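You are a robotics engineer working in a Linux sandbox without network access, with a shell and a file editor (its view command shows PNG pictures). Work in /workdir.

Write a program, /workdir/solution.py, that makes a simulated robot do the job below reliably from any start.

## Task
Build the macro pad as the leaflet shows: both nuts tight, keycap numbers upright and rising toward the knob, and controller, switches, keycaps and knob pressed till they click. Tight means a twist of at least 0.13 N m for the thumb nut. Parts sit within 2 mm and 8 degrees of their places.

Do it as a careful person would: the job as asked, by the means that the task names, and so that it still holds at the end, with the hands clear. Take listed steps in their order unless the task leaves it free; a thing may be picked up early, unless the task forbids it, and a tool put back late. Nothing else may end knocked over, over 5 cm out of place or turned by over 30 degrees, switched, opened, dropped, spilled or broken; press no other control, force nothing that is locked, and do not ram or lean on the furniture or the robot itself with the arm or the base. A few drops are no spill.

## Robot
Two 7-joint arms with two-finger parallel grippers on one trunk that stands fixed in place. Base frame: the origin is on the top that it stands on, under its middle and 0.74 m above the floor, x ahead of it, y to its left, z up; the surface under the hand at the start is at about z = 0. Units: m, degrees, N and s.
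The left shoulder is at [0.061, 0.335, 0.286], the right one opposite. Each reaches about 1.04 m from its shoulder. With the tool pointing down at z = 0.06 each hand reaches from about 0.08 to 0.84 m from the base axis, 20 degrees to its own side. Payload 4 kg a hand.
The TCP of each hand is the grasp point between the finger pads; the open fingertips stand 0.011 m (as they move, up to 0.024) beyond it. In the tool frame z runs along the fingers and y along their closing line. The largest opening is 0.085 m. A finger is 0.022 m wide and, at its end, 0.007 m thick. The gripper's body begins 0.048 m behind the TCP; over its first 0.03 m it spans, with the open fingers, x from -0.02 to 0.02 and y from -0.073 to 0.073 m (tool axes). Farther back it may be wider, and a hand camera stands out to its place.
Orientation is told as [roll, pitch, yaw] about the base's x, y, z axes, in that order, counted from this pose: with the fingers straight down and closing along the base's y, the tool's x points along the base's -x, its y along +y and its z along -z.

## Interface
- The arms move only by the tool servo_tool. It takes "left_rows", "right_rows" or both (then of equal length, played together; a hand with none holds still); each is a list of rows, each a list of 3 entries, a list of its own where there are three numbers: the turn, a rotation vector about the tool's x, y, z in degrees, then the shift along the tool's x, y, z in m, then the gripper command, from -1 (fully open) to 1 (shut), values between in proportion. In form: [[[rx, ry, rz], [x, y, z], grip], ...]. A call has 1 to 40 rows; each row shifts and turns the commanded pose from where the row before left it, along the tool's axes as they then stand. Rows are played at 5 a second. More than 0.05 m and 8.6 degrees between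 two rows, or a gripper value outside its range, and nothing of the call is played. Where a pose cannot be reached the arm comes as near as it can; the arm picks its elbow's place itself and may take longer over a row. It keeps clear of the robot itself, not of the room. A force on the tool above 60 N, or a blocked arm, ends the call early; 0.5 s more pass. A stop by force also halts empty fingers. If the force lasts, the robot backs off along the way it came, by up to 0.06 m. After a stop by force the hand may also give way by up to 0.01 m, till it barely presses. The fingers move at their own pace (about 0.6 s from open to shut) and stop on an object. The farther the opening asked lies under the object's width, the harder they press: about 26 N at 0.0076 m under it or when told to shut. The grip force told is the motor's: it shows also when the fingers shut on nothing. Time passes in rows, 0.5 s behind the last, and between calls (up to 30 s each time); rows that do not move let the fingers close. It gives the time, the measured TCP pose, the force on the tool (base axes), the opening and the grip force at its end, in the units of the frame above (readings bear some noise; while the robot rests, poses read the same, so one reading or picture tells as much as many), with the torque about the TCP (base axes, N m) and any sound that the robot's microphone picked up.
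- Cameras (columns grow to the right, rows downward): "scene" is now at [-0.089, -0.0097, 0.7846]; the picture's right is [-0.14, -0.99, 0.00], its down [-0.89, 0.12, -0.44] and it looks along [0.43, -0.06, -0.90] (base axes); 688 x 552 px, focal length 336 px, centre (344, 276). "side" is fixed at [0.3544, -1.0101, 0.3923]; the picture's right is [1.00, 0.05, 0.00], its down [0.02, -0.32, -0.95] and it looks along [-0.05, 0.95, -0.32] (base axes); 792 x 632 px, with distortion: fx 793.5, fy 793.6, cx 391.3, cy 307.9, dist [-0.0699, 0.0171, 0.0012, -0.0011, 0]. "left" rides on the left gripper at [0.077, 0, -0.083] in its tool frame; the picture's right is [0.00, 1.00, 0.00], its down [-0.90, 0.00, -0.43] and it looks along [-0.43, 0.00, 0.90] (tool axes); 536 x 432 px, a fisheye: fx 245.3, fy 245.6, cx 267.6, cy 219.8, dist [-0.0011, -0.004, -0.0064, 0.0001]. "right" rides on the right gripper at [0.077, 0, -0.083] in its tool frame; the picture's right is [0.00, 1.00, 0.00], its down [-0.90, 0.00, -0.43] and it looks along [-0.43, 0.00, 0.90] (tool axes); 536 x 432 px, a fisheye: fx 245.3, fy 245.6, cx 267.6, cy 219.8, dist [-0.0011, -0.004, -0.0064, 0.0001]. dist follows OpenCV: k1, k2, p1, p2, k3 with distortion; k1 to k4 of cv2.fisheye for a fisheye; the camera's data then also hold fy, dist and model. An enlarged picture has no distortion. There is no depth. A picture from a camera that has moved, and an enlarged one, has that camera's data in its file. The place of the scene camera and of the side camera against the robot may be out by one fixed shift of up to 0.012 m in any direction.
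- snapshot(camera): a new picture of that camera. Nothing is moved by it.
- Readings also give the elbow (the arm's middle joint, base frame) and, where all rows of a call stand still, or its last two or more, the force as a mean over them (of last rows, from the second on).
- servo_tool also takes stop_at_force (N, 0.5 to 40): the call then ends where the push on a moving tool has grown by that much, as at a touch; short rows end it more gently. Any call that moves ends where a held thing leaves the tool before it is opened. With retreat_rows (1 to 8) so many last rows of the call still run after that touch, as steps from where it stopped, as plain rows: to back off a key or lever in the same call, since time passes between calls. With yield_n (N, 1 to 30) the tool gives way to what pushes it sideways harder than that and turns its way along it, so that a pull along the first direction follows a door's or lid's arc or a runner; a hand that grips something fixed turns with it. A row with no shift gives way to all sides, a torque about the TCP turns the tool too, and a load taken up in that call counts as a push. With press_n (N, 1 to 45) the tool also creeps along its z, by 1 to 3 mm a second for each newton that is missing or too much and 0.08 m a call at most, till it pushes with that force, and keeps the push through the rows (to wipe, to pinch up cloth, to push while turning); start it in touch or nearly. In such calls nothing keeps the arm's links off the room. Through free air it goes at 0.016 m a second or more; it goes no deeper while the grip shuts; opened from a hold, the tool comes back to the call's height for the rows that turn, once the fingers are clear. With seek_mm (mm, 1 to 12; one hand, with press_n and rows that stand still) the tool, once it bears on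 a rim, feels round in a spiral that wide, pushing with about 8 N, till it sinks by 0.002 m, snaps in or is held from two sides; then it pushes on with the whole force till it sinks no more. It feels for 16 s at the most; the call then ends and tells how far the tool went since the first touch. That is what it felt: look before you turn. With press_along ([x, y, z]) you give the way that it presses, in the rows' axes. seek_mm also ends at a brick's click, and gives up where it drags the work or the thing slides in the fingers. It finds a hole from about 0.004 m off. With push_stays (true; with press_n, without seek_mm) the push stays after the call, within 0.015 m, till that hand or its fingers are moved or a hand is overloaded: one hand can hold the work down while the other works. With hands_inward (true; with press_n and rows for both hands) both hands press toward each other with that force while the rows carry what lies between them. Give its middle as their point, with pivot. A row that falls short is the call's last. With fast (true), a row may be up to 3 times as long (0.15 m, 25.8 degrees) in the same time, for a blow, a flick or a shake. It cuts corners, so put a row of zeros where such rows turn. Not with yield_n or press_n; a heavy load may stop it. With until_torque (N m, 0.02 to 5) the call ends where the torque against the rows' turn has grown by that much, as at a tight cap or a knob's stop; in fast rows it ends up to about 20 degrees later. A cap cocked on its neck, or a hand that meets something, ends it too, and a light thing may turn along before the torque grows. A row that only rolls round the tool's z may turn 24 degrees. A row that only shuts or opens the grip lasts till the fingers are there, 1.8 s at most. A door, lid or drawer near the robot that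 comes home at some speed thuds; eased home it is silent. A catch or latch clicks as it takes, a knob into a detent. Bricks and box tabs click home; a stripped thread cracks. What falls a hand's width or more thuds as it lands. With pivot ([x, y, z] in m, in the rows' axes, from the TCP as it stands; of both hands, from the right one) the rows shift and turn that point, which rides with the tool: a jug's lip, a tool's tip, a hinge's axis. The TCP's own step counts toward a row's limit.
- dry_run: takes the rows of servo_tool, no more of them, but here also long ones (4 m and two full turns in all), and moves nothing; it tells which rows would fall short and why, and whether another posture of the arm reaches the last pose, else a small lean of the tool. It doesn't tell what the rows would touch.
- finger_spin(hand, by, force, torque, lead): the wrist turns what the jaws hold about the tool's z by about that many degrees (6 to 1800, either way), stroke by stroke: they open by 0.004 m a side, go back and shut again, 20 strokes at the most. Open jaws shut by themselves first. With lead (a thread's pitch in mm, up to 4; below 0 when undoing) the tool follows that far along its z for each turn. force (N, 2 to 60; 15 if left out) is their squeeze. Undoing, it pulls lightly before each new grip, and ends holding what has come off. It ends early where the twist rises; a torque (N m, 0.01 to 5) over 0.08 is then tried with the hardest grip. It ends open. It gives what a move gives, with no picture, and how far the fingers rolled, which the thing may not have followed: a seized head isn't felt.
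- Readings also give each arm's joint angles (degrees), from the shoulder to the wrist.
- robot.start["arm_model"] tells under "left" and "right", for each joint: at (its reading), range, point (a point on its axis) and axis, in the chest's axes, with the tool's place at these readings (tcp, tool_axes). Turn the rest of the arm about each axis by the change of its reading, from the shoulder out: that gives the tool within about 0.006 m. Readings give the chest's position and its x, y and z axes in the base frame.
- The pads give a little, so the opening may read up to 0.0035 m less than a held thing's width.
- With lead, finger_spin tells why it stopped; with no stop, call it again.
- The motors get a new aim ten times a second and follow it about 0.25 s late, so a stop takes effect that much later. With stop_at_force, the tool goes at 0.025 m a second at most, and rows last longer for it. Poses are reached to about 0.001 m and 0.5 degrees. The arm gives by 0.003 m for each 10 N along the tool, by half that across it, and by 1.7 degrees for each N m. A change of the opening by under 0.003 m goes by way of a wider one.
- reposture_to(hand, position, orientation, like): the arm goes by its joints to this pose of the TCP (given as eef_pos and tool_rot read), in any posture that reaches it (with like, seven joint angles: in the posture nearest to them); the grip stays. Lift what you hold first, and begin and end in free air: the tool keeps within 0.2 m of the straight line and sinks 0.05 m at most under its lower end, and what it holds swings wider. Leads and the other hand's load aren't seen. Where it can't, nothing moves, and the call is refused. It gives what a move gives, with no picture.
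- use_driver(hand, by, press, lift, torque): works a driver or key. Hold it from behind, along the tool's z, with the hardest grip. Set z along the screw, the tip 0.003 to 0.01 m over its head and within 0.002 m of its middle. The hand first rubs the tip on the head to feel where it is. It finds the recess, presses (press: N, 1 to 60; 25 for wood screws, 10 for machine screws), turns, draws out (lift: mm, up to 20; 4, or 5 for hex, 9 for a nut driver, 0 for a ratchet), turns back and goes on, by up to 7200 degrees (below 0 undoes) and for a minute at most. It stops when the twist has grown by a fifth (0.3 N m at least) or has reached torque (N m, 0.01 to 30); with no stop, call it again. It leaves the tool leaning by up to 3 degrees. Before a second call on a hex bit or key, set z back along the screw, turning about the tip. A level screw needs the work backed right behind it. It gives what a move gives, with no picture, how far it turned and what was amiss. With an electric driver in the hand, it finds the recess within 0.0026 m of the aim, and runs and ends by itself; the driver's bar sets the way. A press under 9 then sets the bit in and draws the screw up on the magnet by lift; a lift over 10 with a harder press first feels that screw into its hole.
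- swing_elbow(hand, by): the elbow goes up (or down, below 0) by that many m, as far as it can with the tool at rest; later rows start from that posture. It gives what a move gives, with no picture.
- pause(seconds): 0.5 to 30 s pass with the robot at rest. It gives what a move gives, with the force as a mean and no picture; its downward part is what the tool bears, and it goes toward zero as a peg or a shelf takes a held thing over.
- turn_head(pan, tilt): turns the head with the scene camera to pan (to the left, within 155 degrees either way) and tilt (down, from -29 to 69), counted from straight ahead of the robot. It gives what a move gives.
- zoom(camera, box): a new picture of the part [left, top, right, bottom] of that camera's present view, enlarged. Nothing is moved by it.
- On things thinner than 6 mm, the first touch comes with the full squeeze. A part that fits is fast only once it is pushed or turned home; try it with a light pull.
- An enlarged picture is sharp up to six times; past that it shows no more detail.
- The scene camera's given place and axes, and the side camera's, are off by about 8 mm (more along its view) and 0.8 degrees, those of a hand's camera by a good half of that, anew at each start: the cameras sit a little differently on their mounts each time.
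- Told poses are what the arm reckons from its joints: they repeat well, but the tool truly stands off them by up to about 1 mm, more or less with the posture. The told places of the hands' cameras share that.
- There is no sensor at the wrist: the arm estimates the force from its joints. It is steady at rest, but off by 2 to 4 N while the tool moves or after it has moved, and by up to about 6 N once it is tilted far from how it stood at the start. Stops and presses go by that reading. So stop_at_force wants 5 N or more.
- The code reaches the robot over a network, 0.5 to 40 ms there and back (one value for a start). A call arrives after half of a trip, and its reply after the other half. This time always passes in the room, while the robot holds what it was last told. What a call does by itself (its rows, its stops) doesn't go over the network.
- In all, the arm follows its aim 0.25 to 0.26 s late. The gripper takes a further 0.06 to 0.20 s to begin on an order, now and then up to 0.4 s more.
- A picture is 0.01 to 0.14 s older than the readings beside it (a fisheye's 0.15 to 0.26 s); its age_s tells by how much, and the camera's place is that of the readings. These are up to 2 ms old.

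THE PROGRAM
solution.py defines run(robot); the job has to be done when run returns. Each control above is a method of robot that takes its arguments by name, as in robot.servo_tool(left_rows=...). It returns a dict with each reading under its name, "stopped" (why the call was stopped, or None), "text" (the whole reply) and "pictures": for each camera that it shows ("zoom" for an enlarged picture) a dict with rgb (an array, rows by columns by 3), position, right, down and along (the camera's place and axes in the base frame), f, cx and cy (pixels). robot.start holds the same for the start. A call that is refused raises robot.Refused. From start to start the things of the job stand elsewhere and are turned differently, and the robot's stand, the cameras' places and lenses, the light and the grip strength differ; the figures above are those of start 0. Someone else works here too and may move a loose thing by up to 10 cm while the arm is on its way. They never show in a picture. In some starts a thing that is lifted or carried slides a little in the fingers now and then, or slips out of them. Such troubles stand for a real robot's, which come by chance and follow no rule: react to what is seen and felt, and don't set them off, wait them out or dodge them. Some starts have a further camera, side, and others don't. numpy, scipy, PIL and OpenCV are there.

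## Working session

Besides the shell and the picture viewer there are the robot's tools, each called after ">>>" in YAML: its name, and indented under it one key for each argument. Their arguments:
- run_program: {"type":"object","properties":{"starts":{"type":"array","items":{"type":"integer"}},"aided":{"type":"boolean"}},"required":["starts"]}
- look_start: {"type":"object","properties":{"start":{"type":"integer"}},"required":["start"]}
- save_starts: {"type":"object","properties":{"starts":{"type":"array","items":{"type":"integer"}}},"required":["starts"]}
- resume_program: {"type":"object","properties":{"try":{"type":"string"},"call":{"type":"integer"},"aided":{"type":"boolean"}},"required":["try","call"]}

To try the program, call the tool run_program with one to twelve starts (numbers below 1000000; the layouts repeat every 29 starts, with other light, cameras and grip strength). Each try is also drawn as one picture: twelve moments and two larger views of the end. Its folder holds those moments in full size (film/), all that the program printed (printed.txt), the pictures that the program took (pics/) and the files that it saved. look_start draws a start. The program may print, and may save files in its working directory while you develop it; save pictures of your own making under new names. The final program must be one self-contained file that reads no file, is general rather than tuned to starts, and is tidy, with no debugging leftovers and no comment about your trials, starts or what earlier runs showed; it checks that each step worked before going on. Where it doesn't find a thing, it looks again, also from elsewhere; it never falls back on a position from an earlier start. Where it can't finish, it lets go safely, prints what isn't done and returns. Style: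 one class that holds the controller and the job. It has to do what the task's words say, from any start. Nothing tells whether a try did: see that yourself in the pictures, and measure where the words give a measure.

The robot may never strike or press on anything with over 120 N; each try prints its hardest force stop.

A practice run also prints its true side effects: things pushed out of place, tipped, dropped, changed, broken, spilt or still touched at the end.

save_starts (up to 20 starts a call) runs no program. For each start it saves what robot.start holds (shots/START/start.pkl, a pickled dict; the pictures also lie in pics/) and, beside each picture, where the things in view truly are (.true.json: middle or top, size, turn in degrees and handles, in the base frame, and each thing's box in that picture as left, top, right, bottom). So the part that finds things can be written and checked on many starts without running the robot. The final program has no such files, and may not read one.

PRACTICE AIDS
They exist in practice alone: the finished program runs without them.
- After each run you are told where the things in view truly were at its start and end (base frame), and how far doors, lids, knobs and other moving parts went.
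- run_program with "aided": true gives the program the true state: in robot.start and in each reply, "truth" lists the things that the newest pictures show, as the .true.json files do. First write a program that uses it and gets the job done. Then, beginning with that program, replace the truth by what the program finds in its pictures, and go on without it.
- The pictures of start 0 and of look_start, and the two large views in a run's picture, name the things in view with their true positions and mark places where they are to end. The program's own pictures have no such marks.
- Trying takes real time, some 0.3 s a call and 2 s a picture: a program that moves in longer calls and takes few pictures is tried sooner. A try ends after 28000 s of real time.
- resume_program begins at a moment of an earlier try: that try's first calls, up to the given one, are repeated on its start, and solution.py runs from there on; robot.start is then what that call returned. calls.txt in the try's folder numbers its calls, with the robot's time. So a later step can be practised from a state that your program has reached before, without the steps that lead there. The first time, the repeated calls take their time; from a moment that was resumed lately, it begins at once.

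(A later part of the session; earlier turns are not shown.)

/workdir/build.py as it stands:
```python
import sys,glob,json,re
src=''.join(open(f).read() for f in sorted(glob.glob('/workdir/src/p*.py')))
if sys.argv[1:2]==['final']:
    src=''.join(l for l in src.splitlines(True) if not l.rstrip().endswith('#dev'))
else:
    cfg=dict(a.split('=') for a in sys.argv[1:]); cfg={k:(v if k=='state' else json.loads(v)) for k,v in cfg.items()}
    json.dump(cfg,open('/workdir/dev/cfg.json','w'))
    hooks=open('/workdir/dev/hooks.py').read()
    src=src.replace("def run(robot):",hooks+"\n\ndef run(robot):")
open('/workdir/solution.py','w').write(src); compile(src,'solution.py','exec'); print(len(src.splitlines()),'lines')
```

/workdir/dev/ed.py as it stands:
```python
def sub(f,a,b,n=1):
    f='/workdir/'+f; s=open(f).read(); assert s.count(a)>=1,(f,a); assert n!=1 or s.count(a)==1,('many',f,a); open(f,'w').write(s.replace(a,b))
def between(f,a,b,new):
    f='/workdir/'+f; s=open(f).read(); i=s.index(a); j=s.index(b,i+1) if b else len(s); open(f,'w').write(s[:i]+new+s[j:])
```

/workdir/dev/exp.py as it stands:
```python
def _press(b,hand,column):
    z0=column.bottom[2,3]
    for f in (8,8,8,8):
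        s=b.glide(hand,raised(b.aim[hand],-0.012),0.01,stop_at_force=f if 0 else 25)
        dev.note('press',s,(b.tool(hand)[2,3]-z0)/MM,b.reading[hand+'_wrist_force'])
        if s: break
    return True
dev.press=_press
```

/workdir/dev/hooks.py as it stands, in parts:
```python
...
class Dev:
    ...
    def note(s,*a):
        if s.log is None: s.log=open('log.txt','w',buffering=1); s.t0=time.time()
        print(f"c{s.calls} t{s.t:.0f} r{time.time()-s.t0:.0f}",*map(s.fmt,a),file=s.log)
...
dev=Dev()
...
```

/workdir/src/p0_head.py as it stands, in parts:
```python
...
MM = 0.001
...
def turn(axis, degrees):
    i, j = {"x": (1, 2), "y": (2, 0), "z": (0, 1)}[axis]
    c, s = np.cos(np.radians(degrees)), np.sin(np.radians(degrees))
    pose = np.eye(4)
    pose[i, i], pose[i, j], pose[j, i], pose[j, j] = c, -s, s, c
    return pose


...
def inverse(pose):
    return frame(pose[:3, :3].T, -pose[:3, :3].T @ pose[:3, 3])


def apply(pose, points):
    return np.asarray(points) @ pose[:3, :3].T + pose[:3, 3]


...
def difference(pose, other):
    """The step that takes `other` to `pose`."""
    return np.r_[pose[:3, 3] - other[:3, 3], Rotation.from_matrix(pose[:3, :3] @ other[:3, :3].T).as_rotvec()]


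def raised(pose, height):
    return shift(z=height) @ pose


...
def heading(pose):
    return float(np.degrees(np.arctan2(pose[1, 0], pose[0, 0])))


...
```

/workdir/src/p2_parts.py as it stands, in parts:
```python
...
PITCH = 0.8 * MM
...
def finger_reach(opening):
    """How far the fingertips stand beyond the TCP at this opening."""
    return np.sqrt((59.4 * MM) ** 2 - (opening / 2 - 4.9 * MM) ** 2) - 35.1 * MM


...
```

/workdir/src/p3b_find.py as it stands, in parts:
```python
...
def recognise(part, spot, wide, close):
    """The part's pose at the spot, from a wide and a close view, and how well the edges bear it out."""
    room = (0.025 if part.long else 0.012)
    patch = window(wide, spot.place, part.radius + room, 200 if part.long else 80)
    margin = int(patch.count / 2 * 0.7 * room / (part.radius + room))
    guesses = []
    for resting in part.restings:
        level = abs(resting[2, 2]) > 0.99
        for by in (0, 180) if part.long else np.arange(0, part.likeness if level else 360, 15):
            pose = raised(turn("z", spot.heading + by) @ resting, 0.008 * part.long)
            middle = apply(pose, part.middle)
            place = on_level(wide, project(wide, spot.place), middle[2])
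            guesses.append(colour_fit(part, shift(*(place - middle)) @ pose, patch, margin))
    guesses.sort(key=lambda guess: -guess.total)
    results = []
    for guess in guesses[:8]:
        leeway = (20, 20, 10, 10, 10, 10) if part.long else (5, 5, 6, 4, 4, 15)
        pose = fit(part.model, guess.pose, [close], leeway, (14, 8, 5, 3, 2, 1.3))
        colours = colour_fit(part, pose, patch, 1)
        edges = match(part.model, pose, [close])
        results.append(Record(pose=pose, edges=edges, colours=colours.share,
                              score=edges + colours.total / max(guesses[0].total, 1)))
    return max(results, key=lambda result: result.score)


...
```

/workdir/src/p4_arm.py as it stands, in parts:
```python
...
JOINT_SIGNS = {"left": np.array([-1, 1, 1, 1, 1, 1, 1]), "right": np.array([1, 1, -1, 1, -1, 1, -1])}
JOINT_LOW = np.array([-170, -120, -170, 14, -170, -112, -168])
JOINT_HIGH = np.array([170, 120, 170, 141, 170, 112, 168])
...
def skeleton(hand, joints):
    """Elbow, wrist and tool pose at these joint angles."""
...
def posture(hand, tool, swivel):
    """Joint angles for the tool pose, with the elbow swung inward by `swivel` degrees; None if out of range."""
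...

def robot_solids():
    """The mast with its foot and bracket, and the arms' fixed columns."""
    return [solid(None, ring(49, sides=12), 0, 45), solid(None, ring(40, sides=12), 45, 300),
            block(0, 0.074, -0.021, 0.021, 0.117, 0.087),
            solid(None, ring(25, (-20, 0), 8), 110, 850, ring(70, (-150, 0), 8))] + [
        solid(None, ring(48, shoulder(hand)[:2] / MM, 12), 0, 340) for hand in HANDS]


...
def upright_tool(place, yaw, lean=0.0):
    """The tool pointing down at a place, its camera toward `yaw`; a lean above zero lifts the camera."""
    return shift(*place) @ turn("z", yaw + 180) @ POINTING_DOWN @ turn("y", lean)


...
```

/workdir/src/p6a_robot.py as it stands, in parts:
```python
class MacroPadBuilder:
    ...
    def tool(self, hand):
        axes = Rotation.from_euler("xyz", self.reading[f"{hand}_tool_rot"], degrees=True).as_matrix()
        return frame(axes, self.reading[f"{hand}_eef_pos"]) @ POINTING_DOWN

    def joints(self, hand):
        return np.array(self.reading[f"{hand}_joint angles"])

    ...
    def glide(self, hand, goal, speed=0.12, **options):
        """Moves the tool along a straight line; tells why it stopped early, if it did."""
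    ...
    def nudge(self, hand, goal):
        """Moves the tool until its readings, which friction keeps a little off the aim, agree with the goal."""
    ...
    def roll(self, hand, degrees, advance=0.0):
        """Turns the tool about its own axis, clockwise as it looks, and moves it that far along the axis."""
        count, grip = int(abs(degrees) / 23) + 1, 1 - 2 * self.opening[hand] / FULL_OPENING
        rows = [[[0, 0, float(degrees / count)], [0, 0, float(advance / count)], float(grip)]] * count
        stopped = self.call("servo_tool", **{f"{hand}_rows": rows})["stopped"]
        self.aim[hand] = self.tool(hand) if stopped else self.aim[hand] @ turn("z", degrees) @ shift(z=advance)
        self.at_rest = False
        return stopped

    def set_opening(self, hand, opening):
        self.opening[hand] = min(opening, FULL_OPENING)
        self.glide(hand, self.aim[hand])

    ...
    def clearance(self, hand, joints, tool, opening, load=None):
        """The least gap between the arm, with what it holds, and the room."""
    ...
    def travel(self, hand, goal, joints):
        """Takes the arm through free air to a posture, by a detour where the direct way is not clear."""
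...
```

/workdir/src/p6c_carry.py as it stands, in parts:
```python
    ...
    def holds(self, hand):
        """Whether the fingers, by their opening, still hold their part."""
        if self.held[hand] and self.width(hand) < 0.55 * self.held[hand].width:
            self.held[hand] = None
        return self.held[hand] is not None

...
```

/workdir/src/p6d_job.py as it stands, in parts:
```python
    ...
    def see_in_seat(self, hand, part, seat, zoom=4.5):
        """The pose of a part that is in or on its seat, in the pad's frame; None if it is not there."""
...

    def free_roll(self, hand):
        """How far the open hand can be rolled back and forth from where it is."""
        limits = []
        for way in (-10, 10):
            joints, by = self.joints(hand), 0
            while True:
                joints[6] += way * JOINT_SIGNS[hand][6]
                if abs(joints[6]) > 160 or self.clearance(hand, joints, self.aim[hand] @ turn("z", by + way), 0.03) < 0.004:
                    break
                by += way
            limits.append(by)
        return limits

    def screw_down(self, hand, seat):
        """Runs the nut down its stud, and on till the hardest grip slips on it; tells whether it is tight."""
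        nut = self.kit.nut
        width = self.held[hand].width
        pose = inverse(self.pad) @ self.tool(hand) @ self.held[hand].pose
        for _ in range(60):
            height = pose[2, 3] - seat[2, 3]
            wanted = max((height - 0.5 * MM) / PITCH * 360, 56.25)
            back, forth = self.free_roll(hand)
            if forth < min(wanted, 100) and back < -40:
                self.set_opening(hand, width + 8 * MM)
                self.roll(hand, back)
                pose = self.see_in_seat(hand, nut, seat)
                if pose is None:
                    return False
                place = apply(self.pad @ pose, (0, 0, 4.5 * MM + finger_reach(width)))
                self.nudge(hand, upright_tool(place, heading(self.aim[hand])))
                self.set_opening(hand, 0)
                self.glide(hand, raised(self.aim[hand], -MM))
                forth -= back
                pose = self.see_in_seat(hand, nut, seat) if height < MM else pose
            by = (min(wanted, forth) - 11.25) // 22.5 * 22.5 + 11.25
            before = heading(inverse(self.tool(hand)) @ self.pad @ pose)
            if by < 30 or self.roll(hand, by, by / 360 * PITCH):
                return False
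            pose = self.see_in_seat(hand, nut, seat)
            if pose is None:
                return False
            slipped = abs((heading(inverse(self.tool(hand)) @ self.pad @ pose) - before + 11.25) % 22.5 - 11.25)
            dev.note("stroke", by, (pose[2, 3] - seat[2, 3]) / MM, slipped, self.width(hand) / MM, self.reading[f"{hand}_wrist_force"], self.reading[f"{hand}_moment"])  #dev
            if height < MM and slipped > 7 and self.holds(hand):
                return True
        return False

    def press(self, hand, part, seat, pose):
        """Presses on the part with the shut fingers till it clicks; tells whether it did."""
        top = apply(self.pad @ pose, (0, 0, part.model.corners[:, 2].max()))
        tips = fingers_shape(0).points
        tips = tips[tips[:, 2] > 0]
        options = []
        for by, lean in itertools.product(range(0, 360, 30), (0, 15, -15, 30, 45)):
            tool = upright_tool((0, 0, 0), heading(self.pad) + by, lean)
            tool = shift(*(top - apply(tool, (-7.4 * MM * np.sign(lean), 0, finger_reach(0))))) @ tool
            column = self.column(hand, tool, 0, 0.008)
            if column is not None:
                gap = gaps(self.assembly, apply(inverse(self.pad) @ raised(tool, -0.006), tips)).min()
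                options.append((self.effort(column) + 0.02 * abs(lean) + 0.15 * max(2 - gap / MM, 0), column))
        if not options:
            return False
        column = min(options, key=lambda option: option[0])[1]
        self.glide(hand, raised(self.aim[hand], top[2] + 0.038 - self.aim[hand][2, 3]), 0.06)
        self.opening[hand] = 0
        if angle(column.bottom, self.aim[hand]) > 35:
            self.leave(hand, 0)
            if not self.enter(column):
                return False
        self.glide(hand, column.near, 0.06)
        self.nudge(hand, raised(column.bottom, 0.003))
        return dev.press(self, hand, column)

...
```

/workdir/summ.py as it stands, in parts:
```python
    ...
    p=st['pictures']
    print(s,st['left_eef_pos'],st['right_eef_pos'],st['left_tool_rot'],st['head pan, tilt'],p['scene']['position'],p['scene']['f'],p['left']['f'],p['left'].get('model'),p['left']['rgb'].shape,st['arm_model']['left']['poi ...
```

```bash
cd /workdir && for s in 2 4; do awk '/===== 2/{p=1} p' runs/013_start$s/log.txt | grep -v '_pad\|_held' | cut -c1-130; done
```

```text
c109 t107 r160 ===== 2 nut
c114 t117 r169 114_nut 0.747 0.647 0.831 [93.8 -75.8 0.9] yaw 16.8 tilt 0.1
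c114 t117 r169 grasp left (146.250 253.058 0) 0.000 0.743 0.002 0.555 0.012 [85 30 0 111 0 39 22]
c118 t124 r175 118_close 0.747 [94.1 -75.1 0.7] yaw 16.9 tilt 0.1
c120 t127 r177 down None [-0.02 0.23 0.07] (-0.600 0.000 0.400)
c121 t128 r179 shut 0.018 28.800 (-0.700 0.100 0.600)
c125 t131 r184 seating 0.063 0.000 0.027 [54 25 0 120 1 35 24] 179.652
c134 t140 r198 set in stopped in row 6 (left [-0.20 -0.18 4.82] (-0.200 1.000 1.600)
c136 t141 r201 off True 0.261 5.076 0.074 0
c139 t145 r212 139_seated 0.723 [-0.2 -0.5 4.9] yaw 22.8 tilt 0.1
c139 t145 r212 stroke 123.750 4.889 9.375 16.800 (-0.300 -1.100 0.800) (0.110 0.080 0.130)
c143 t151 r220 143_seated 0.902 [-0.6 -0.0 5.1] yaw 22.5 tilt 0.1
c149 t160 r240 149_seated 0.745 [-0.2 -0.2 3.9] yaw 1.0 tilt 0.3
c149 t160 r240 stroke 303.750 3.944 9.961 16.800 (-1.400 -0.200 1.200) (0.110 0.260 -0.040)
c153 t166 r249 153_seated 0.866 [-0.5 0.1 4.4] yaw 1.7 tilt 0.2
c161 t176 r272 161_seated 0.757 [-0.3 -0.1 3.3] yaw 7.5 tilt 0.4
c161 t176 r272 stroke 303.750 3.259 4.834 16.800 (-1.200 1.400 1.400) (0.310 0.190 -0.070)
c165 t183 r280 165_seated 0.897 [-0.3 0.1 3.7] yaw 7.5 tilt 0.1
c173 t193 r304 173_seated 0.767 [-0.5 -0.2 2.8] yaw 5.6 tilt 0.3
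c173 t193 r304 stroke 303.750 2.751 9.765 16.800 (-1.900 2.400 0.600) (0.020 0.020 -0.060)
c177 t199 r314 177_seated 0.875 [-0.4 0.2 3.0] yaw 6.4 tilt 0.1
c186 t210 r341 186_seated 0.800 [-0.3 -0.2 2.0] yaw 11.7 tilt 0.2
c186 t210 r341 stroke 303.750 1.978 5.531 17.500 (-1.600 -0.200 0.800) (0.030 0.230 0.010)
c190 t216 r349 190_seated 0.888 [-0.2 0.2 2.2] yaw 12.0 tilt 0.4
c196 t225 r376 196_seated 0.824 [-0.3 -0.2 1.3] yaw 2.7 tilt 0.3
c196 t225 r376 stroke 303.750 1.330 2.014 18.200 (1.300 0.100 -0.100) (0.090 -0.080 0.040)
c200 t231 r386 200_seated 0.862 [-0.3 0.2 1.6] yaw 3.2 tilt 0.1
c207 t240 r416 207_seated 0.772 [-0.4 -0.1 0.7] yaw 15.5 tilt 0.3
c207 t240 r416 stroke 303.750 0.708 1.272 16.800 (-1.600 2.300 1.300) (0.220 -0.100 -0.060)
c211 t247 r425 211_seated 0.881 [-0.4 0.3 1.1] yaw -5.9 tilt 0.1
c216 t251 r434 216_seated 0.824 [-0.3 0.1 0.7] yaw 17.4 tilt 0.1
c219 t254 r446 219_seated 0.823 [-0.0 -0.1 0.5] yaw 5.1 tilt 0.2
c219 t254 r446 stroke 78.750 0.500 1.139 17.500 (0.200 -0.900 3.800) (0.000 0.070 -0.120)
c222 t257 r457 222_seated 0.840 [-0.0 -0.1 0.3] yaw 16.2 tilt 0.5
c222 t257 r457 stroke 56.250 0.319 0.300 17.500 (0.000 -0.200 0.600) (-0.050 -0.130 -0.030)
c225 t259 r467 225_seated 0.807 [-0.2 -0.3 0.1] yaw 3.7 tilt 0.1
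c225 t259 r467 stroke 56.250 0.104 1.153 17.500 (4.300 0.300 0.000) (-0.090 0.210 0.120)
c228 t262 r473 228_seated 0.717 [-0.2 -0.2 0.2] yaw 1.9 tilt 0.4
c228 t262 r473 stroke 56.250 0.179 9.581 16.800 (-2.000 0.700 4.500) (0.140 0.110 -0.020)
c233 t267 r480 233_seated 0.833 [-0.4 -0.3 0.6] yaw 1.3 tilt 0.4
c234 t268 r481 ===== 3 nut
c239 t277 r489 239_nut 0.698 0.587 0.769 [380.3 -401.7 0.6] yaw 14.5 tilt 0.5
c239 t277 r490 grasp right (11.250 115.766 0) 0.000 0.743 0.000 0.240 0.021 [-13 22 -0 125 0 32 128]
c243 t281 r494 243_close 0.836 [380.0 -401.8 0.1] yaw 14.4 tilt 0.2
c245 t284 r496 down None [0.10 -0.47 -0.24] (0.700 0.600 -0.800)
c246 t285 r497 shut 0.018 28.600 (1.000 0.600 -0.600)
c250 t288 r502 seating 0.157 0.000 0.027 [19 24 -36 128 25 34 143] 179.631
c258 t296 r512 set in stopped in row 5 (right [0.16 0.00 4.99] (1.000 0.800 -0.300)
c260 t297 r515 off True 0.309 4.947 0.080 0
c263 t302 r527 263_seated 0.748 [-0.3 -0.3 4.2] yaw 0.4 tilt 0.9
c263 t302 r527 stroke 281.250 4.224 10.389 16.800 (0.000 0.100 -4.200) (0.140 0.080 0.090)
c266 t305 r535 266_seated 0.734 [-0.4 -0.5 3.9] yaw -7.6 tilt 0.2
c266 t305 r535 stroke 101.250 3.866 2.991 16.800 (-1.100 -0.300 -3.800) (0.060 0.170 0.170)
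c271 t310 r540 271_seated 0.737 [-0.3 -0.7 4.3] yaw 12.4 tilt 0.3
c111 t111 r161 ===== 2 nut
c116 t116 r166 116_nut 0.562 0.625 0.740 [355.9 -213.7 6.8] yaw 7.8 tilt 175.0
c116 t116 r167 grasp left (146.250 -48.391 0) 0.000 0.269 3.594 3.839 0.019 [61 53 0 62 -0 65 -13]
c120 t126 r174 120_close 0.453 [355.1 -213.0 11.4] yaw 7.4 tilt 175.6
c125 t133 r181 125_nut 0.743 0.531 0.731 [355.9 -213.3 -0.3] yaw 7.3 tilt 0.3
c125 t133 r181 grasp left (123.750 41.057 0) 0.000 0.743 0.010 0.283 0.020 [61 52 0 62 -0 65 -102]
c129 t137 r185 129_close 0.853 [355.2 -213.2 -1.2] yaw 7.4 tilt 0.4
c131 t140 r188 down None [-0.06 0.45 0.07] (1.000 1.300 1.200)
c132 t141 r189 shut 0.018 36.700 (1.100 -1.100 1.500)
c136 t144 r194 seating 0.215 0.000 0.032 [35 20 0 129 -1 31 -53] 179.573
c145 t155 r210 set in stopped in row 7 (left [-0.25 0.14 4.47] (0.000 -0.200 0.900)
c147 t156 r214 off True 0.286 4.694 0.090 0
c150 t160 r227 150_seated 0.734 [-0.2 -0.7 4.2] yaw 4.4 tilt 0.4
c150 t160 r227 stroke 191.250 4.239 4.420 16.900 (-2.900 2.900 0.300) (0.020 -0.180 -0.030)
c154 t166 r234 154_seated 0.880 [-0.4 -0.3 4.8] yaw 2.5 tilt 0.3
c160 t175 r258 160_seated 0.766 [-0.4 -0.3 3.6] yaw -2.5 tilt 1.1
c160 t175 r258 stroke 303.750 3.644 6.273 16.400 (-1.200 0.900 1.100) (-0.040 0.180 0.030)
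c164 t181 r266 164_seated 0.870 [-0.3 -0.3 4.0] yaw 18.1 tilt 0.2
c170 t189 r286 170_seated 0.800 [-0.4 -0.5 3.3] yaw 8.8 tilt 0.1
c170 t189 r286 stroke 303.750 3.337 2.270 17.900 (1.000 -0.200 0.400) (0.080 0.110 -0.050)
c174 t196 r296 174_seated 0.864 [-0.4 -0.2 3.4] yaw 7.8 tilt 0.1
c183 t206 r323 183_seated 0.736 [-0.4 -0.5 2.7] yaw 21.5 tilt 0.1
c183 t206 r323 stroke 303.750 2.734 2.723 16.400 (0.000 0.700 1.500) (0.370 0.040 -0.050)
c187 t213 r331 187_seated 0.881 [-0.4 -0.2 2.9] yaw 21.3 tilt 0.2
c196 t224 r356 196_seated 0.751 [-0.5 -0.4 2.0] yaw 7.3 tilt 0.9
c196 t224 r356 stroke 303.750 1.980 2.234 16.900 (0.400 2.700 4.200) (-0.140 0.160 0.010)
c200 t230 r364 200_seated 0.894 [-0.4 -0.1 2.2] yaw 6.4 tilt 0.3
c206 t238 r393 206_seated 0.817 [-0.7 -0.2 1.8] yaw 14.7 tilt 0.2
c206 t238 r393 stroke 303.750 1.794 2.530 17.700 (-0.400 2.800 -0.300) (0.040 0.020 0.020)
c210 t245 r402 210_seated 0.890 [-0.3 -0.1 1.5] yaw 13.7 tilt 0.2
c219 t256 r431 219_seated 0.808 [-0.6 -0.3 1.1] yaw 3.8 tilt 0.4
c219 t256 r431 stroke 303.750 1.071 2.101 17.900 (-1.300 0.600 2.400) (0.030 0.020 0.000)
c223 t262 r439 223_seated 0.896 [-0.3 -0.1 0.9] yaw 4.7 tilt 0.3
c230 t270 r460 230_seated 0.761 [-0.3 -0.9 0.5] yaw -2.3 tilt 0.3
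c230 t270 r460 stroke 236.250 0.512 4.294 17.200 (1.300 0.100 6.800) (0.340 0.000 -0.060)
c234 t276 r468 234_seated 0.880 [-0.4 -0.3 0.5] yaw -1.4 tilt 0.3
c239 t280 r476 239_seated 0.756 [-0.6 -0.1 0.8] yaw -0.5 tilt 0.6
c242 t283 r483 242_seated 0.793 [-0.2 -0.4 -0.1] yaw -1.7 tilt 0.2
c242 t283 r483 stroke 56.250 -0.058 9.893 17.700 (-0.100 1.000 0.400) (-0.040 -0.060 0.060)
c247 t288 r488 247_seated 0.834 [-0.1 -0.2 0.6] yaw 19.2 tilt 0.2
c248 t289 r489 ===== 3 nut
c253 t301 r501 253_nut 0.912 0.675 0.851 [432.2 -327.6 -0.2] yaw 20.5 tilt 0.5
c253 t301 r501 grasp right (33.750 144.236 0) 0.000 0.743 0.007 0.223 0.020 [0 26 -0 117 0 36 144]
c257 t305 r505 257_close 0.776 [431.6 -327.2 0.3] yaw 20.7 tilt 0.5
c259 t308 r506 down None [0.09 0.09 -0.42] (-0.300 0.500 -1.700)
c260 t309 r507 shut 0.018 36.800 (0.000 0.900 -2.700)
c264 t312 r512 seating 0.186 0.000 0.018 [53 32 -0 107 -0 41 101] 179.783
c275 t322 r528 set in stopped in row 5 (right [0.05 0.18 5.08] (0.900 1.200 0.300)
c277 t324 r530 off True 0.193 5.067 0.363 0
c280 t328 r540 280_seated 0.761 [-0.2 0.6 4.1] yaw 21.4 tilt 0.6
c280 t328 r540 stroke 236.250 4.118 11.197 16.900 (-0.400 0.700 -3.900) (-0.040 0.050 0.070)
c284 t335 r547 284_seated 0.870 [-0.1 0.2 4.6] yaw 0.8 tilt 0.7
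c290 t343 r563 290_seated 0.816 [-0.1 0.3 3.7] yaw 16.2 tilt 0.2
c290 t343 r563 stroke 303.750 3.739 3.479 16.400 (0.400 0.100 -1.200) (-0.090 0.300 0.080)
c295 t348 r568 295_seated 0.776 [-0.1 0.2 4.0] yaw 16.3 tilt 0.2
```

```bash
cd /workdir && python3 - <<'EOF'
import pickle,numpy as np
S=pickle.load(open('shots/2/start.pkl','rb'))
for h in ('left','right'):
    m=S['arm_model'][h]; print(h,[ (j['range'],np.round(j['axis'],2).tolist()) for j in (m['joints'] if 'joints' in m else m)][4:] if not isinstance(m,dict) or 'joints' in m else m)
exec(open('/workdir/dev/ed.py').read())
between('src/p6d_job.py','    def screw_down','    def press(','''    def screw_down(self, hand, seat):
        """Runs the nut down its stud, and on till the hardest grip slips round it; tells whether it is tight.

        The nut looks the same every 22.5 degrees. Each stroke is half of that off a whole number of these,
        so the next picture shows whether the nut went along.
        """
        nut, width, stuck = self.kit.nut, self.held[hand].width, 0
        pose = inverse(self.pad) @ self.tool(hand) @ self.held[hand].pose
        for _ in range(60):
            height = pose[2, 3] - seat[2, 3]
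            wanted = max((height - 0.4 * MM) / PITCH * 360, 57)
            back, forth = self.free_roll(hand)
            dev.note("roll", back, forth, self.joints(hand))  #dev
            if forth < min(wanted, 100) and back < -40:
                self.set_opening(hand, width + 8 * MM)
                self.roll(hand, back)
                pose, forth, stuck = self.see_in_seat(hand, nut, seat), self.free_roll(hand)[1], 0
                if pose is None:
                    return False
                place = apply(self.pad @ pose, (0, 0, 4.5 * MM + finger_reach(width)))
                self.nudge(hand, upright_tool(place, heading(self.aim[hand])))
                self.set_opening(hand, 0)
                self.glide(hand, raised(self.aim[hand], -MM))
            by, before = (min(wanted, forth) - 11.25) // 22.5 * 22.5 + 11.25, heading(pose)
            if by < 30 or self.roll(hand, by, by / 360 * PITCH):
                return False
            pose = self.see_in_seat(hand, nut, seat)
            if pose is None or not self.holds(hand):
                return False
            turned = abs((heading(pose) - before + 11.25) % 22.5 - 11.25)
            stuck = stuck + 1 if turned < 4 and height < 1.2 * MM else 0
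            dev.note("stroke", by, (pose[2, 3] - seat[2, 3]) / MM, turned, self.width(hand) / MM, self.reading[f"{hand}_wrist_force"], self.reading[f"{hand}_moment"])  #dev
            if stuck == 2:
                return True
        return False

''')
sub('src/p3b_find.py','''else (5, 5, 6, 4, 4, 15)''','''else (5, 5, 2, 4, 4, 15)''')
sub('src/p3b_find.py','''                              score=edges + colours.total / max(guesses[0].total, 1)))''','''                              score=edges + colours.total / max(guesses[0].total, 1) - afloat))''')
sub('src/p3b_find.py','''        results.append(Record(pose=pose, edges''','''        afloat = 0 if part.long else min(20 * abs(apply(pose, part.model.corners)[:, 2].min()), 0.15)
        results.append(Record(pose=pose, edges''')
EOF
python3 build.py state=/workdir/runs/013_start2/state_234.pkl
```

```text
left {'at': [20.19, 36.48, -21.22, 54.95, 12.43, 90.41, 142.59], 'range': [[-175.0, 175.0], [-126.0, 126.0], [-175.0, 175.0], [2.0, 145.0], [-175.0, 175.0], [-117.0, 117.0], [-175.0, 175.0]], 'point': [[0.06, 0.33, -0.1283], [0.0619, 0.335, 0.0], [0.1814, 0.2979, 0.1692], [0.295, 0.2497, 0.3397], [0.4568, 0.1181, 0.3428], [0.5408, 0.0536, 0.3436], [0.5408, 0.0534, 0.1762]], 'axis': [[0.0, 0.0, -1.0], [0.3452, 0.9385, 0.0], [0.558, -0.2052, 0.8041], [0.5949, 0.7744, -0.2152], [0.7941, -0.6078, 0.0081], [0.6078, 0.7941, 0.0001], [0.0007, -0.0004, -1.0]], 'slides': [False, False, False, False, False, False, False], 'tcp': [0.5409, 0.0533, 0.0341], 'tool_axes': [[-1.0, 0.0004, -0.0007], [0.0004, 1.0, -0.0004], [0.0007, -0.0004, -1.0]]}
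right {'at': [-48.33, 37.73, -89.52, 92.29, 37.74, 87.85, 137.31], 'range': [[-175.0, 175.0], [-126.0, 126.0], [-175.0, 175.0], [2.0, 145.0], [-175.0, 175.0], [-117.0, 117.0], [-175.0, 175.0]], 'point': [[0.06, -0.33, -0.1283], [0.056, -0.3336, 0.0], [0.1368, -0.434, 0.1664], [0.2191, -0.5263, 0.3367], [0.3689, -0.3813, 0.333], [0.4466, -0.3094, 0.3291], [0.4465, -0.3092, 0.1616]], 'axis': [[0.0, 0.0, 1.0], [0.747, 0.6648, 0.0], [-0.4068, 0.4571, -0.7909], [-0.5196, 0.5964, 0.6119], [-0.7346, -0.6776, 0.0367], [-0.678, 0.7351, 0.0002], [-0.0005, -0.0007, 1.0]], 'slides': [False, False, False, False, False, False, False], 'tcp': [0.4466, -0.3091, 0.0196], 'tool_axes': [[-1.0, 0.0, -0.0005], [0.0, 1.0, 0.0007], [0.0005, 0.0007, -1.0]]}
1605 lines
```

>>> resume_program:
  try: "013_start2"
  call: 234

```text
start 2: the program ran to its end; ended at 310 s after 35 calls; force stops 0; side effects: none; picture: runs/014_start2/film.png
truly, at the start (base frame, m): macro pad base middle [0.269, -0.031, 0.017], turned -89.0 degrees; circuit board middle [0.39, 0.079, 0.023], turned -90.0 degrees; switch plate middle [0.353, -0.165, 0.014], turned -90.0 degrees; thumb nut middle [0.38, -0.402, 0.006], turned 149.0 degrees; thumb nut middle [0.094, -0.075, 0.006], turned -163.0 degrees; blue controller middle [0.203, 0.372, 0.006], turned -133.0 degrees; key switch middle [0.131, -0.124, 0.008], turned -101.0 degrees; key switch middle [0.2, 0.103, 0.008], turned 51.0 degrees; key switch middle [0.352, 0.229, 0.008], turned 49.0 degrees; key switch middle [0.162, 0.139, 0.008], turned 2.0 degrees; key switch middle [0.169, -0.035, 0.008], turned 113.0 degrees; key switch middle [0.199, 0.051, 0.008], turned 45.0 degrees; red keycap middle [0.326, -0.303, 0.006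], turned -67.0 degrees; orange keycap middle [0.385, -0.305, 0.006], turned 6.0 degrees; yellow keycap middle [0.193, -0.358, 0.006], turned -113.0 degrees; green keycap middle [0.463, -0.342, 0.006], turned -71.0 degrees
truly, at the end (base frame, m): macro pad base middle [0.265, -0.026, 0.017], turned -87.0 degrees; circuit board middle [0.266, -0.027, 0.029], turned -87.0 degrees; switch plate middle [0.266, -0.027, 0.022], turned -87.0 degrees; thumb nut middle [0.274, -0.102, 0.035], turned -64.0 degrees; thumb nut middle [0.267, 0.05, 0.03], turned -153.0 degrees; blue controller middle [0.203, 0.372, 0.006], turned -133.0 degrees; key switch middle [0.131, -0.124, 0.008], turned -101.0 degrees; key switch middle [0.2, 0.103, 0.008], turned 51.0 degrees; key switch middle [0.352, 0.229, 0.008], turned 49.0 degrees; key switch middle [0.162, 0.139, 0.008], turned 2.0 degrees; key switch middle [0.169, -0.035, 0.008], turned 113.0 degrees; key switch middle [0.199, 0.051, 0.008], turned 45.0 degrees; red keycap middle [0.326, -0.303, 0.006], turned -67.0 degrees; orange keycap middle [0.385, -0.305, 0.006], turned 6.0 degrees; yellow keycap middle [0.193, -0.358, 0.006], turned -113.0 degrees; green keycap middle [0.463, -0.342, 0.006], turned -71.0 degrees
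Not finished: not fixed
```

```bash
cd /workdir && grep -v '_pad\|_held' runs/014_start2/log.txt | cut -c1-150 | tail -50
```

```text
c234 t0 r0 ===== 3 nut
c239 t277 r11 239_nut 0.695 0.603 0.763 [380.1 -401.7 0.6] yaw -8.0 tilt 0.4
c239 t277 r12 grasp right (33.750 115.768 0) 0.000 0.743 0.003 0.243 0.021 [-13 22 -0 125 0 32 128]
c243 t281 r16 243_close 0.828 [380.0 -402.0 0.3] yaw -8.2 tilt 0.2
c245 t284 r19 down None [0.50 0.04 -0.06] (0.800 0.700 -0.100)
c246 t285 r20 shut 0.018 29.100 (1.100 0.600 -0.200)
c250 t288 r26 seating 0.145 0.000 0.031 [47 21 -0 128 -0 31 148] 179.668
c258 t297 r43 set in stopped in row 7 (right [0.02 -0.14 5.38] (0.100 0.200 0.300)
c260 t298 r47 off True 0.730 5.159 0.095 0
c260 t298 r47 roll -10 300 [45.20 28.10 -1.80 130.20 2.30 21.90 145.10]
c263 t303 r63 263_seated 0.831 [-0.4 -0.6 4.0] yaw 22.0 tilt 0.4
c263 t303 r63 stroke 281.250 4.017 0.074 16.500 (-0.400 3.700 -4.700) (0.080 0.060 0.200)
c263 t303 r63 roll 0 0 [95.90 52.30 77.70 132.20 -66.40 57.80 -61.80]
c268 t308 r71 268_seated 0.755 [-0.5 -0.6 3.9] yaw -0.2 tilt 0.5
```

```bash
cd /workdir && cat >> dev/exp.py <<'EOF'
def exp4(b):
    hand='right'; log=[]
    def rec(tag): 
        log.append((tag,b.joints(hand),b.tool(hand))); dev.note(tag,np.round(b.joints(hand)),np.round(b.reading[hand+'_elbow'],2))
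    for place,q7,seq in [((0.27,-0.10,0.08),150,[46]*6+[-46]*6),((0.27,-0.10,0.08),60,[40]*3+[-40]*3+[120,-120]*2),((0.30,0.10,0.08),150,[69]*4+[-69]*4),((0.27,-0.10,0.08),150,['slow'])]:
        tool=upright_tool(place,0); j=posture(hand,tool,0)
        tool=tool@turn('z',(q7-j[6])*JOINT_SIGNS[hand][6]); j[6]=q7
        b.travel(hand,tool,j); rec('start')
        for by in seq:
            if by=='slow':
                b.glide(hand,b.aim[hand]@turn('z',140)); rec('slow'); b.glide(hand,b.aim[hand]@turn('z',140)); rec('slow')
            else: b.roll(hand,by); rec(by)
    pickle.dump(log,open('roll.pkl','wb'))
EOF
python3 build.py exp=4 state=/workdir/runs/013_start2/state_234.pkl
```

```text
1605 lines
```

>>> resume_program:
  try: "013_start2"
  call: 234

```text
start 2: the program ran to its end; ended at 333 s after 39 calls; force stops 0; side effects: none; picture: runs/015_start2/film.png
truly, at the start (base frame, m): macro pad base middle [0.269, -0.031, 0.017], turned -89.0 degrees; circuit board middle [0.39, 0.079, 0.023], turned -90.0 degrees; switch plate middle [0.353, -0.165, 0.014], turned -90.0 degrees; thumb nut middle [0.38, -0.402, 0.006], turned 149.0 degrees; thumb nut middle [0.094, -0.075, 0.006], turned -163.0 degrees; blue controller middle [0.203, 0.372, 0.006], turned -133.0 degrees; key switch middle [0.131, -0.124, 0.008], turned -101.0 degrees; key switch middle [0.2, 0.103, 0.008], turned 51.0 degrees; key switch middle [0.352, 0.229, 0.008], turned 49.0 degrees; key switch middle [0.162, 0.139, 0.008], turned 2.0 degrees; key switch middle [0.169, -0.035, 0.008], turned 113.0 degrees; key switch middle [0.199, 0.051, 0.008], turned 45.0 degrees; red keycap middle [0.326, -0.303, 0.006], turned -67.0 degrees; orange keycap middle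 [0.385, -0.305, 0.006], turned 6.0 degrees; yellow keycap middle [0.193, -0.358, 0.006], turned -113.0 degrees; green keycap middle [0.463, -0.342, 0.006], turned -71.0 degrees
truly, at the end (base frame, m): macro pad base middle [0.265, -0.026, 0.017], turned -87.0 degrees; circuit board middle [0.266, -0.026, 0.029], turned -87.0 degrees; switch plate middle [0.266, -0.026, 0.022], turned -87.0 degrees; thumb nut middle [0.38, -0.402, 0.006], turned 149.0 degrees; thumb nut middle [0.267, 0.05, 0.03], turned -153.0 degrees; blue controller middle [0.203, 0.372, 0.006], turned -133.0 degrees; key switch middle [0.131, -0.124, 0.008], turned -101.0 degrees; key switch middle [0.2, 0.103, 0.008], turned 51.0 degrees; key switch middle [0.352, 0.229, 0.008], turned 49.0 degrees; key switch middle [0.162, 0.139, 0.008], turned 2.0 degrees; key switch middle [0.169, -0.035, 0.008], turned 113.0 degrees; key switch middle [0.199, 0.051, 0.008], turned 45.0 degrees; red keycap middle [0.326, -0.303, 0.006], turned -67.0 degrees; orange keycap middle [0.385, -0.305, 0.006], turned 6.0 degrees; yellow keycap middle [0.193, -0.358, 0.006], turned -113.0 degrees; green keycap middle [0.463, -0.342, 0.006], turned -71.0 degrees
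```

```bash
cd /workdir && cut -c1-150 runs/015_start2/log.txt
```

```text
c235 t273 r0 start [44 24 -4 129 3 27 147] [0.19 -0.21 0.67]
c236 t274 r1 46 [55 24 10 130 -9 27 114] [0.16 -0.19 0.67]
c237 t275 r1 46 [65 25 23 130 -21 29 80] [0.14 -0.17 0.67]
c238 t276 r2 46 [74 26 35 130 -30 31 44] [0.12 -0.15 0.66]
c239 t278 r3 46 [85 31 51 131 -42 37 12] [0.09 -0.11 0.65]
c240 t279 r3 46 [93 37 65 131 -52 44 -23] [0.06 -0.07 0.62]
c241 t280 r4 46 [99 49 82 131 -61 59 -58] [0.02 -0.01 0.56]
c242 t281 r5 -46 [85 31 51 131 -42 36 -35] [0.09 -0.11 0.64]
c243 t282 r6 -46 [71 26 31 130 -26 30 -6] [0.13 -0.16 0.66]
c244 t283 r7 -46 [60 24 17 130 -14 28 28] [0.15 -0.18 0.67]
c245 t284 r8 -46 [51 24 5 130 -4 27 63] [0.17 -0.20 0.67]
c246 t286 r9 -46 [40 24 -10 129 9 26 95] [0.20 -0.22 0.67]
c247 t287 r10 -46 [31 26 -21 129 19 28 130] [0.22 -0.24 0.67]
c248 t291 r12 start [47 24 -0 129 1 27 59] [0.18 -0.21 0.67]
c249 t292 r13 40 [67 25 26 130 -23 29 44] [0.14 -0.17 0.67]
c250 t293 r14 40 [87 32 54 131 -44 38 27] [0.08 -0.10 0.64]
c251 t294 r15 40 [99 47 80 131 -60 57 6] [0.02 -0.02 0.57]
c252 t295 r16 -40 [87 32 54 131 -44 38 27] [0.08 -0.11 0.64]
c253 t296 r16 -40 [67 25 26 130 -23 29 44] [0.14 -0.17 0.67]
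c254 t297 r17 -40 [46 24 -2 129 2 27 58] [0.18 -0.21 0.67]
c255 t299 r18 120 [99 47 80 131 -60 57 7] [0.02 -0.02 0.57]
c256 t301 r20 -120 [46 24 -2 130 2 26 59] [0.18 -0.21 0.67]
c257 t303 r21 120 [99 47 79 131 -60 57 6] [0.02 -0.02 0.57]
c258 t304 r22 -120 [46 24 -2 129 2 27 58] [0.18 -0.21 0.67]
c258 t304 r22 refused [61 40 -0 95 -0 45 150] None it found no way there; nothing moved
c258 t304 r22 refused [61 40 -0 95 -0 45 150] [54.12 21.37 0.07 112.57 -0.07 42.17 119.90] it found no way there; nothing moved
c258 t304 r22 refused [61 40 -0 95 -0 45 150] [59.24 19.58 -3.04 109.57 1.09 33.88 101.54] it found no way there; nothing moved
c258 t304 r22 no path [46 24 -2 129 2 27 58] [61 40 -0 95 -0 45 150]
c258 t304 r22 start [46 24 -2 129 2 27 58] [0.18 -0.21 0.67]
c259 t306 r23 69 [61 24 18 130 -16 28 8] [0.15 -0.18 0.67]
c260 t307 r24 69 [77 27 40 131 -34 32 -42] [0.11 -0.14 0.66]
c261 t309 r25 69 [94 39 68 131 -54 46 -88] [0.05 -0.06 0.61]
c262 t310 r26 69 [100 68 99 131 -67 82 -138] [0 0.06 0.44]
c263 t312 r27 -69 [88 33 56 131 -45 39 -98] [0.08 -0.10 0.64]
c264 t313 r28 -69 [50 24 3 130 -3 27 -74] [0.17 -0.20 0.67]
c265 t315 r29 -69 [34 25 -17 129 16 28 -25] [0.21 -0.23 0.67]
c266 t316 r30 -69 [17 30 -40 128 37 33 22] [0.26 -0.28 0.65]
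c268 t324 r35 start [45 24 -3 129 3 27 147] [0.18 -0.21 0.67]
c269 t328 r38 slow [75 27 36 130 -31 31 43] [0.12 -0.15 0.66]
c270 t333 r41 slow [97 43 74 131 -57 51 -67] [0.03 -0.04 0.59]
```

```bash
cd /workdir && python3 - <<'EOF'
exec(open('/workdir/dev/ed.py').read())
sub('src/p6a_robot.py','int(abs(degrees) / 23) + 1','int(abs(degrees) / 17) + 1')
sub('src/p4_arm.py','''def robot_solids():''','''def follow(hand, joints, step):
    """The joint angles after a small step of the tool, which the arm shares out with the least motion."""
    tool = skeleton(hand, joints)[2]
    slopes = np.array([difference(skeleton(hand, joints + change)[2], tool) for change in 0.1 * np.eye(7)]).T / 0.1
    return joints + np.linalg.pinv(slopes) @ step


def robot_solids():''')
between('src/p6d_job.py','    def free_roll','    def screw_down','''    def free_roll(self, hand):
        """How far the hand can be rolled back and forth from where it is; the elbow swings along."""
        limits = []
        for way in (-5, 5):
            joints, by = self.joints(hand), 0
            while abs(by) < 300:
                step = np.r_[0, 0, 0, np.radians(way) * self.aim[hand][:3, 2]]
                before, joints = joints, follow(hand, joints, step)
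                beyond = np.maximum(JOINT_LOW - joints, joints - JOINT_HIGH) > 0
                beyond[2] = abs(joints[2]) > 50
                gap = self.clearance(hand, joints, self.aim[hand] @ turn("z", by + way), 0.03)
                tighter = gap < self.clearance(hand, before, self.aim[hand] @ turn("z", by), 0.03)
                if (beyond & (np.abs(joints) > np.abs(before))).any() or gap < 0.008 and tighter:
                    break
                by += way
            limits.append(by)
        return limits

''')
sub('src/p6d_job.py','''            if forth < min(wanted, 100) and back < -40:
''','''            regrip = forth < min(wanted, 100) and back < -30
            if regrip:
''')
sub('src/p6d_job.py','''pose, forth, stuck = self.see_in_seat(hand, nut, seat), self.free_roll(hand)[1], 0''','''pose, forth = self.see_in_seat(hand, nut, seat), self.free_roll(hand)[1]''')
sub('src/p6d_job.py','''stuck = stuck + 1 if turned < 4''','''stuck = stuck + (0.5 if regrip else 1) if turned < 4''')
sub('src/p6d_job.py','''if stuck == 2:''','''if stuck >= 2:''')
EOF
python3 build.py state=/workdir/runs/013_start2/state_234.pkl
```

```text
1618 lines
```

>>> resume_program:
  try: "013_start2"
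  call: 234

```text
start 2: the program ran to its end; ended at 1257 s after 800 calls; force stops 3, the hardest at 62 N; side effects: none; picture: runs/016_start2/film.png
truly, at the start (base frame, m): macro pad base middle [0.269, -0.031, 0.017], turned -89.0 degrees; circuit board middle [0.39, 0.079, 0.023], turned -90.0 degrees; switch plate middle [0.353, -0.165, 0.014], turned -90.0 degrees; thumb nut middle [0.38, -0.402, 0.006], turned 149.0 degrees; thumb nut middle [0.094, -0.075, 0.006], turned -163.0 degrees; blue controller middle [0.203, 0.372, 0.006], turned -133.0 degrees; key switch middle [0.131, -0.124, 0.008], turned -101.0 degrees; key switch middle [0.2, 0.103, 0.008], turned 51.0 degrees; key switch middle [0.352, 0.229, 0.008], turned 49.0 degrees; key switch middle [0.162, 0.139, 0.008], turned 2.0 degrees; key switch middle [0.169, -0.035, 0.008], turned 113.0 degrees; key switch middle [0.199, 0.051, 0.008], turned 45.0 degrees; red keycap middle [0.326, -0.303, 0.006], turned -67.0 degrees; orange keycap middle [0.385, -0.305, 0.006], turned 6.0 degrees; yellow keycap middle [0.193, -0.358, 0.006], turned -113.0 degrees; green keycap middle [0.463, -0.342, 0.006], turned -71.0 degrees
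truly, at the end (base frame, m): macro pad base middle [0.266, -0.026, 0.017], turned -87.0 degrees; circuit board middle [0.266, -0.026, 0.029], turned -87.0 degrees; switch plate middle [0.266, -0.026, 0.022], turned -87.0 degrees; thumb nut middle [0.274, -0.102, 0.03], turned -177.0 degrees; thumb nut middle [0.267, 0.05, 0.03], turned -153.0 degrees; blue controller middle [0.261, 0.086, 0.026], turned -87.0 degrees; key switch middle [0.273, -0.035, 0.026], turned -178.0 degrees; key switch middle [0.27, -0.055, 0.026], turned 92.0 degrees; key switch middle [0.266, -0.074, 0.026], turned -87.0 degrees; key switch middle [0.258, 0.021, 0.026], turned -87.0 degrees; key switch middle [0.263, 0.002, 0.026], turned -88.0 degrees; key switch middle [0.269, -0.017, 0.026], turned -86.0 degrees; red keycap middle [0.258, 0.021, 0.037], turned -88.0 degrees; orange keycap middle [0.263, 0.002, 0.037], turned -87.0 degrees; yellow keycap middle [0.193, -0.358, 0.006], turned -113.0 degrees; green keycap middle [0.463, -0.342, 0.006], turned -71.0 degrees
Not finished: the keycap F3 would not go into its place
```

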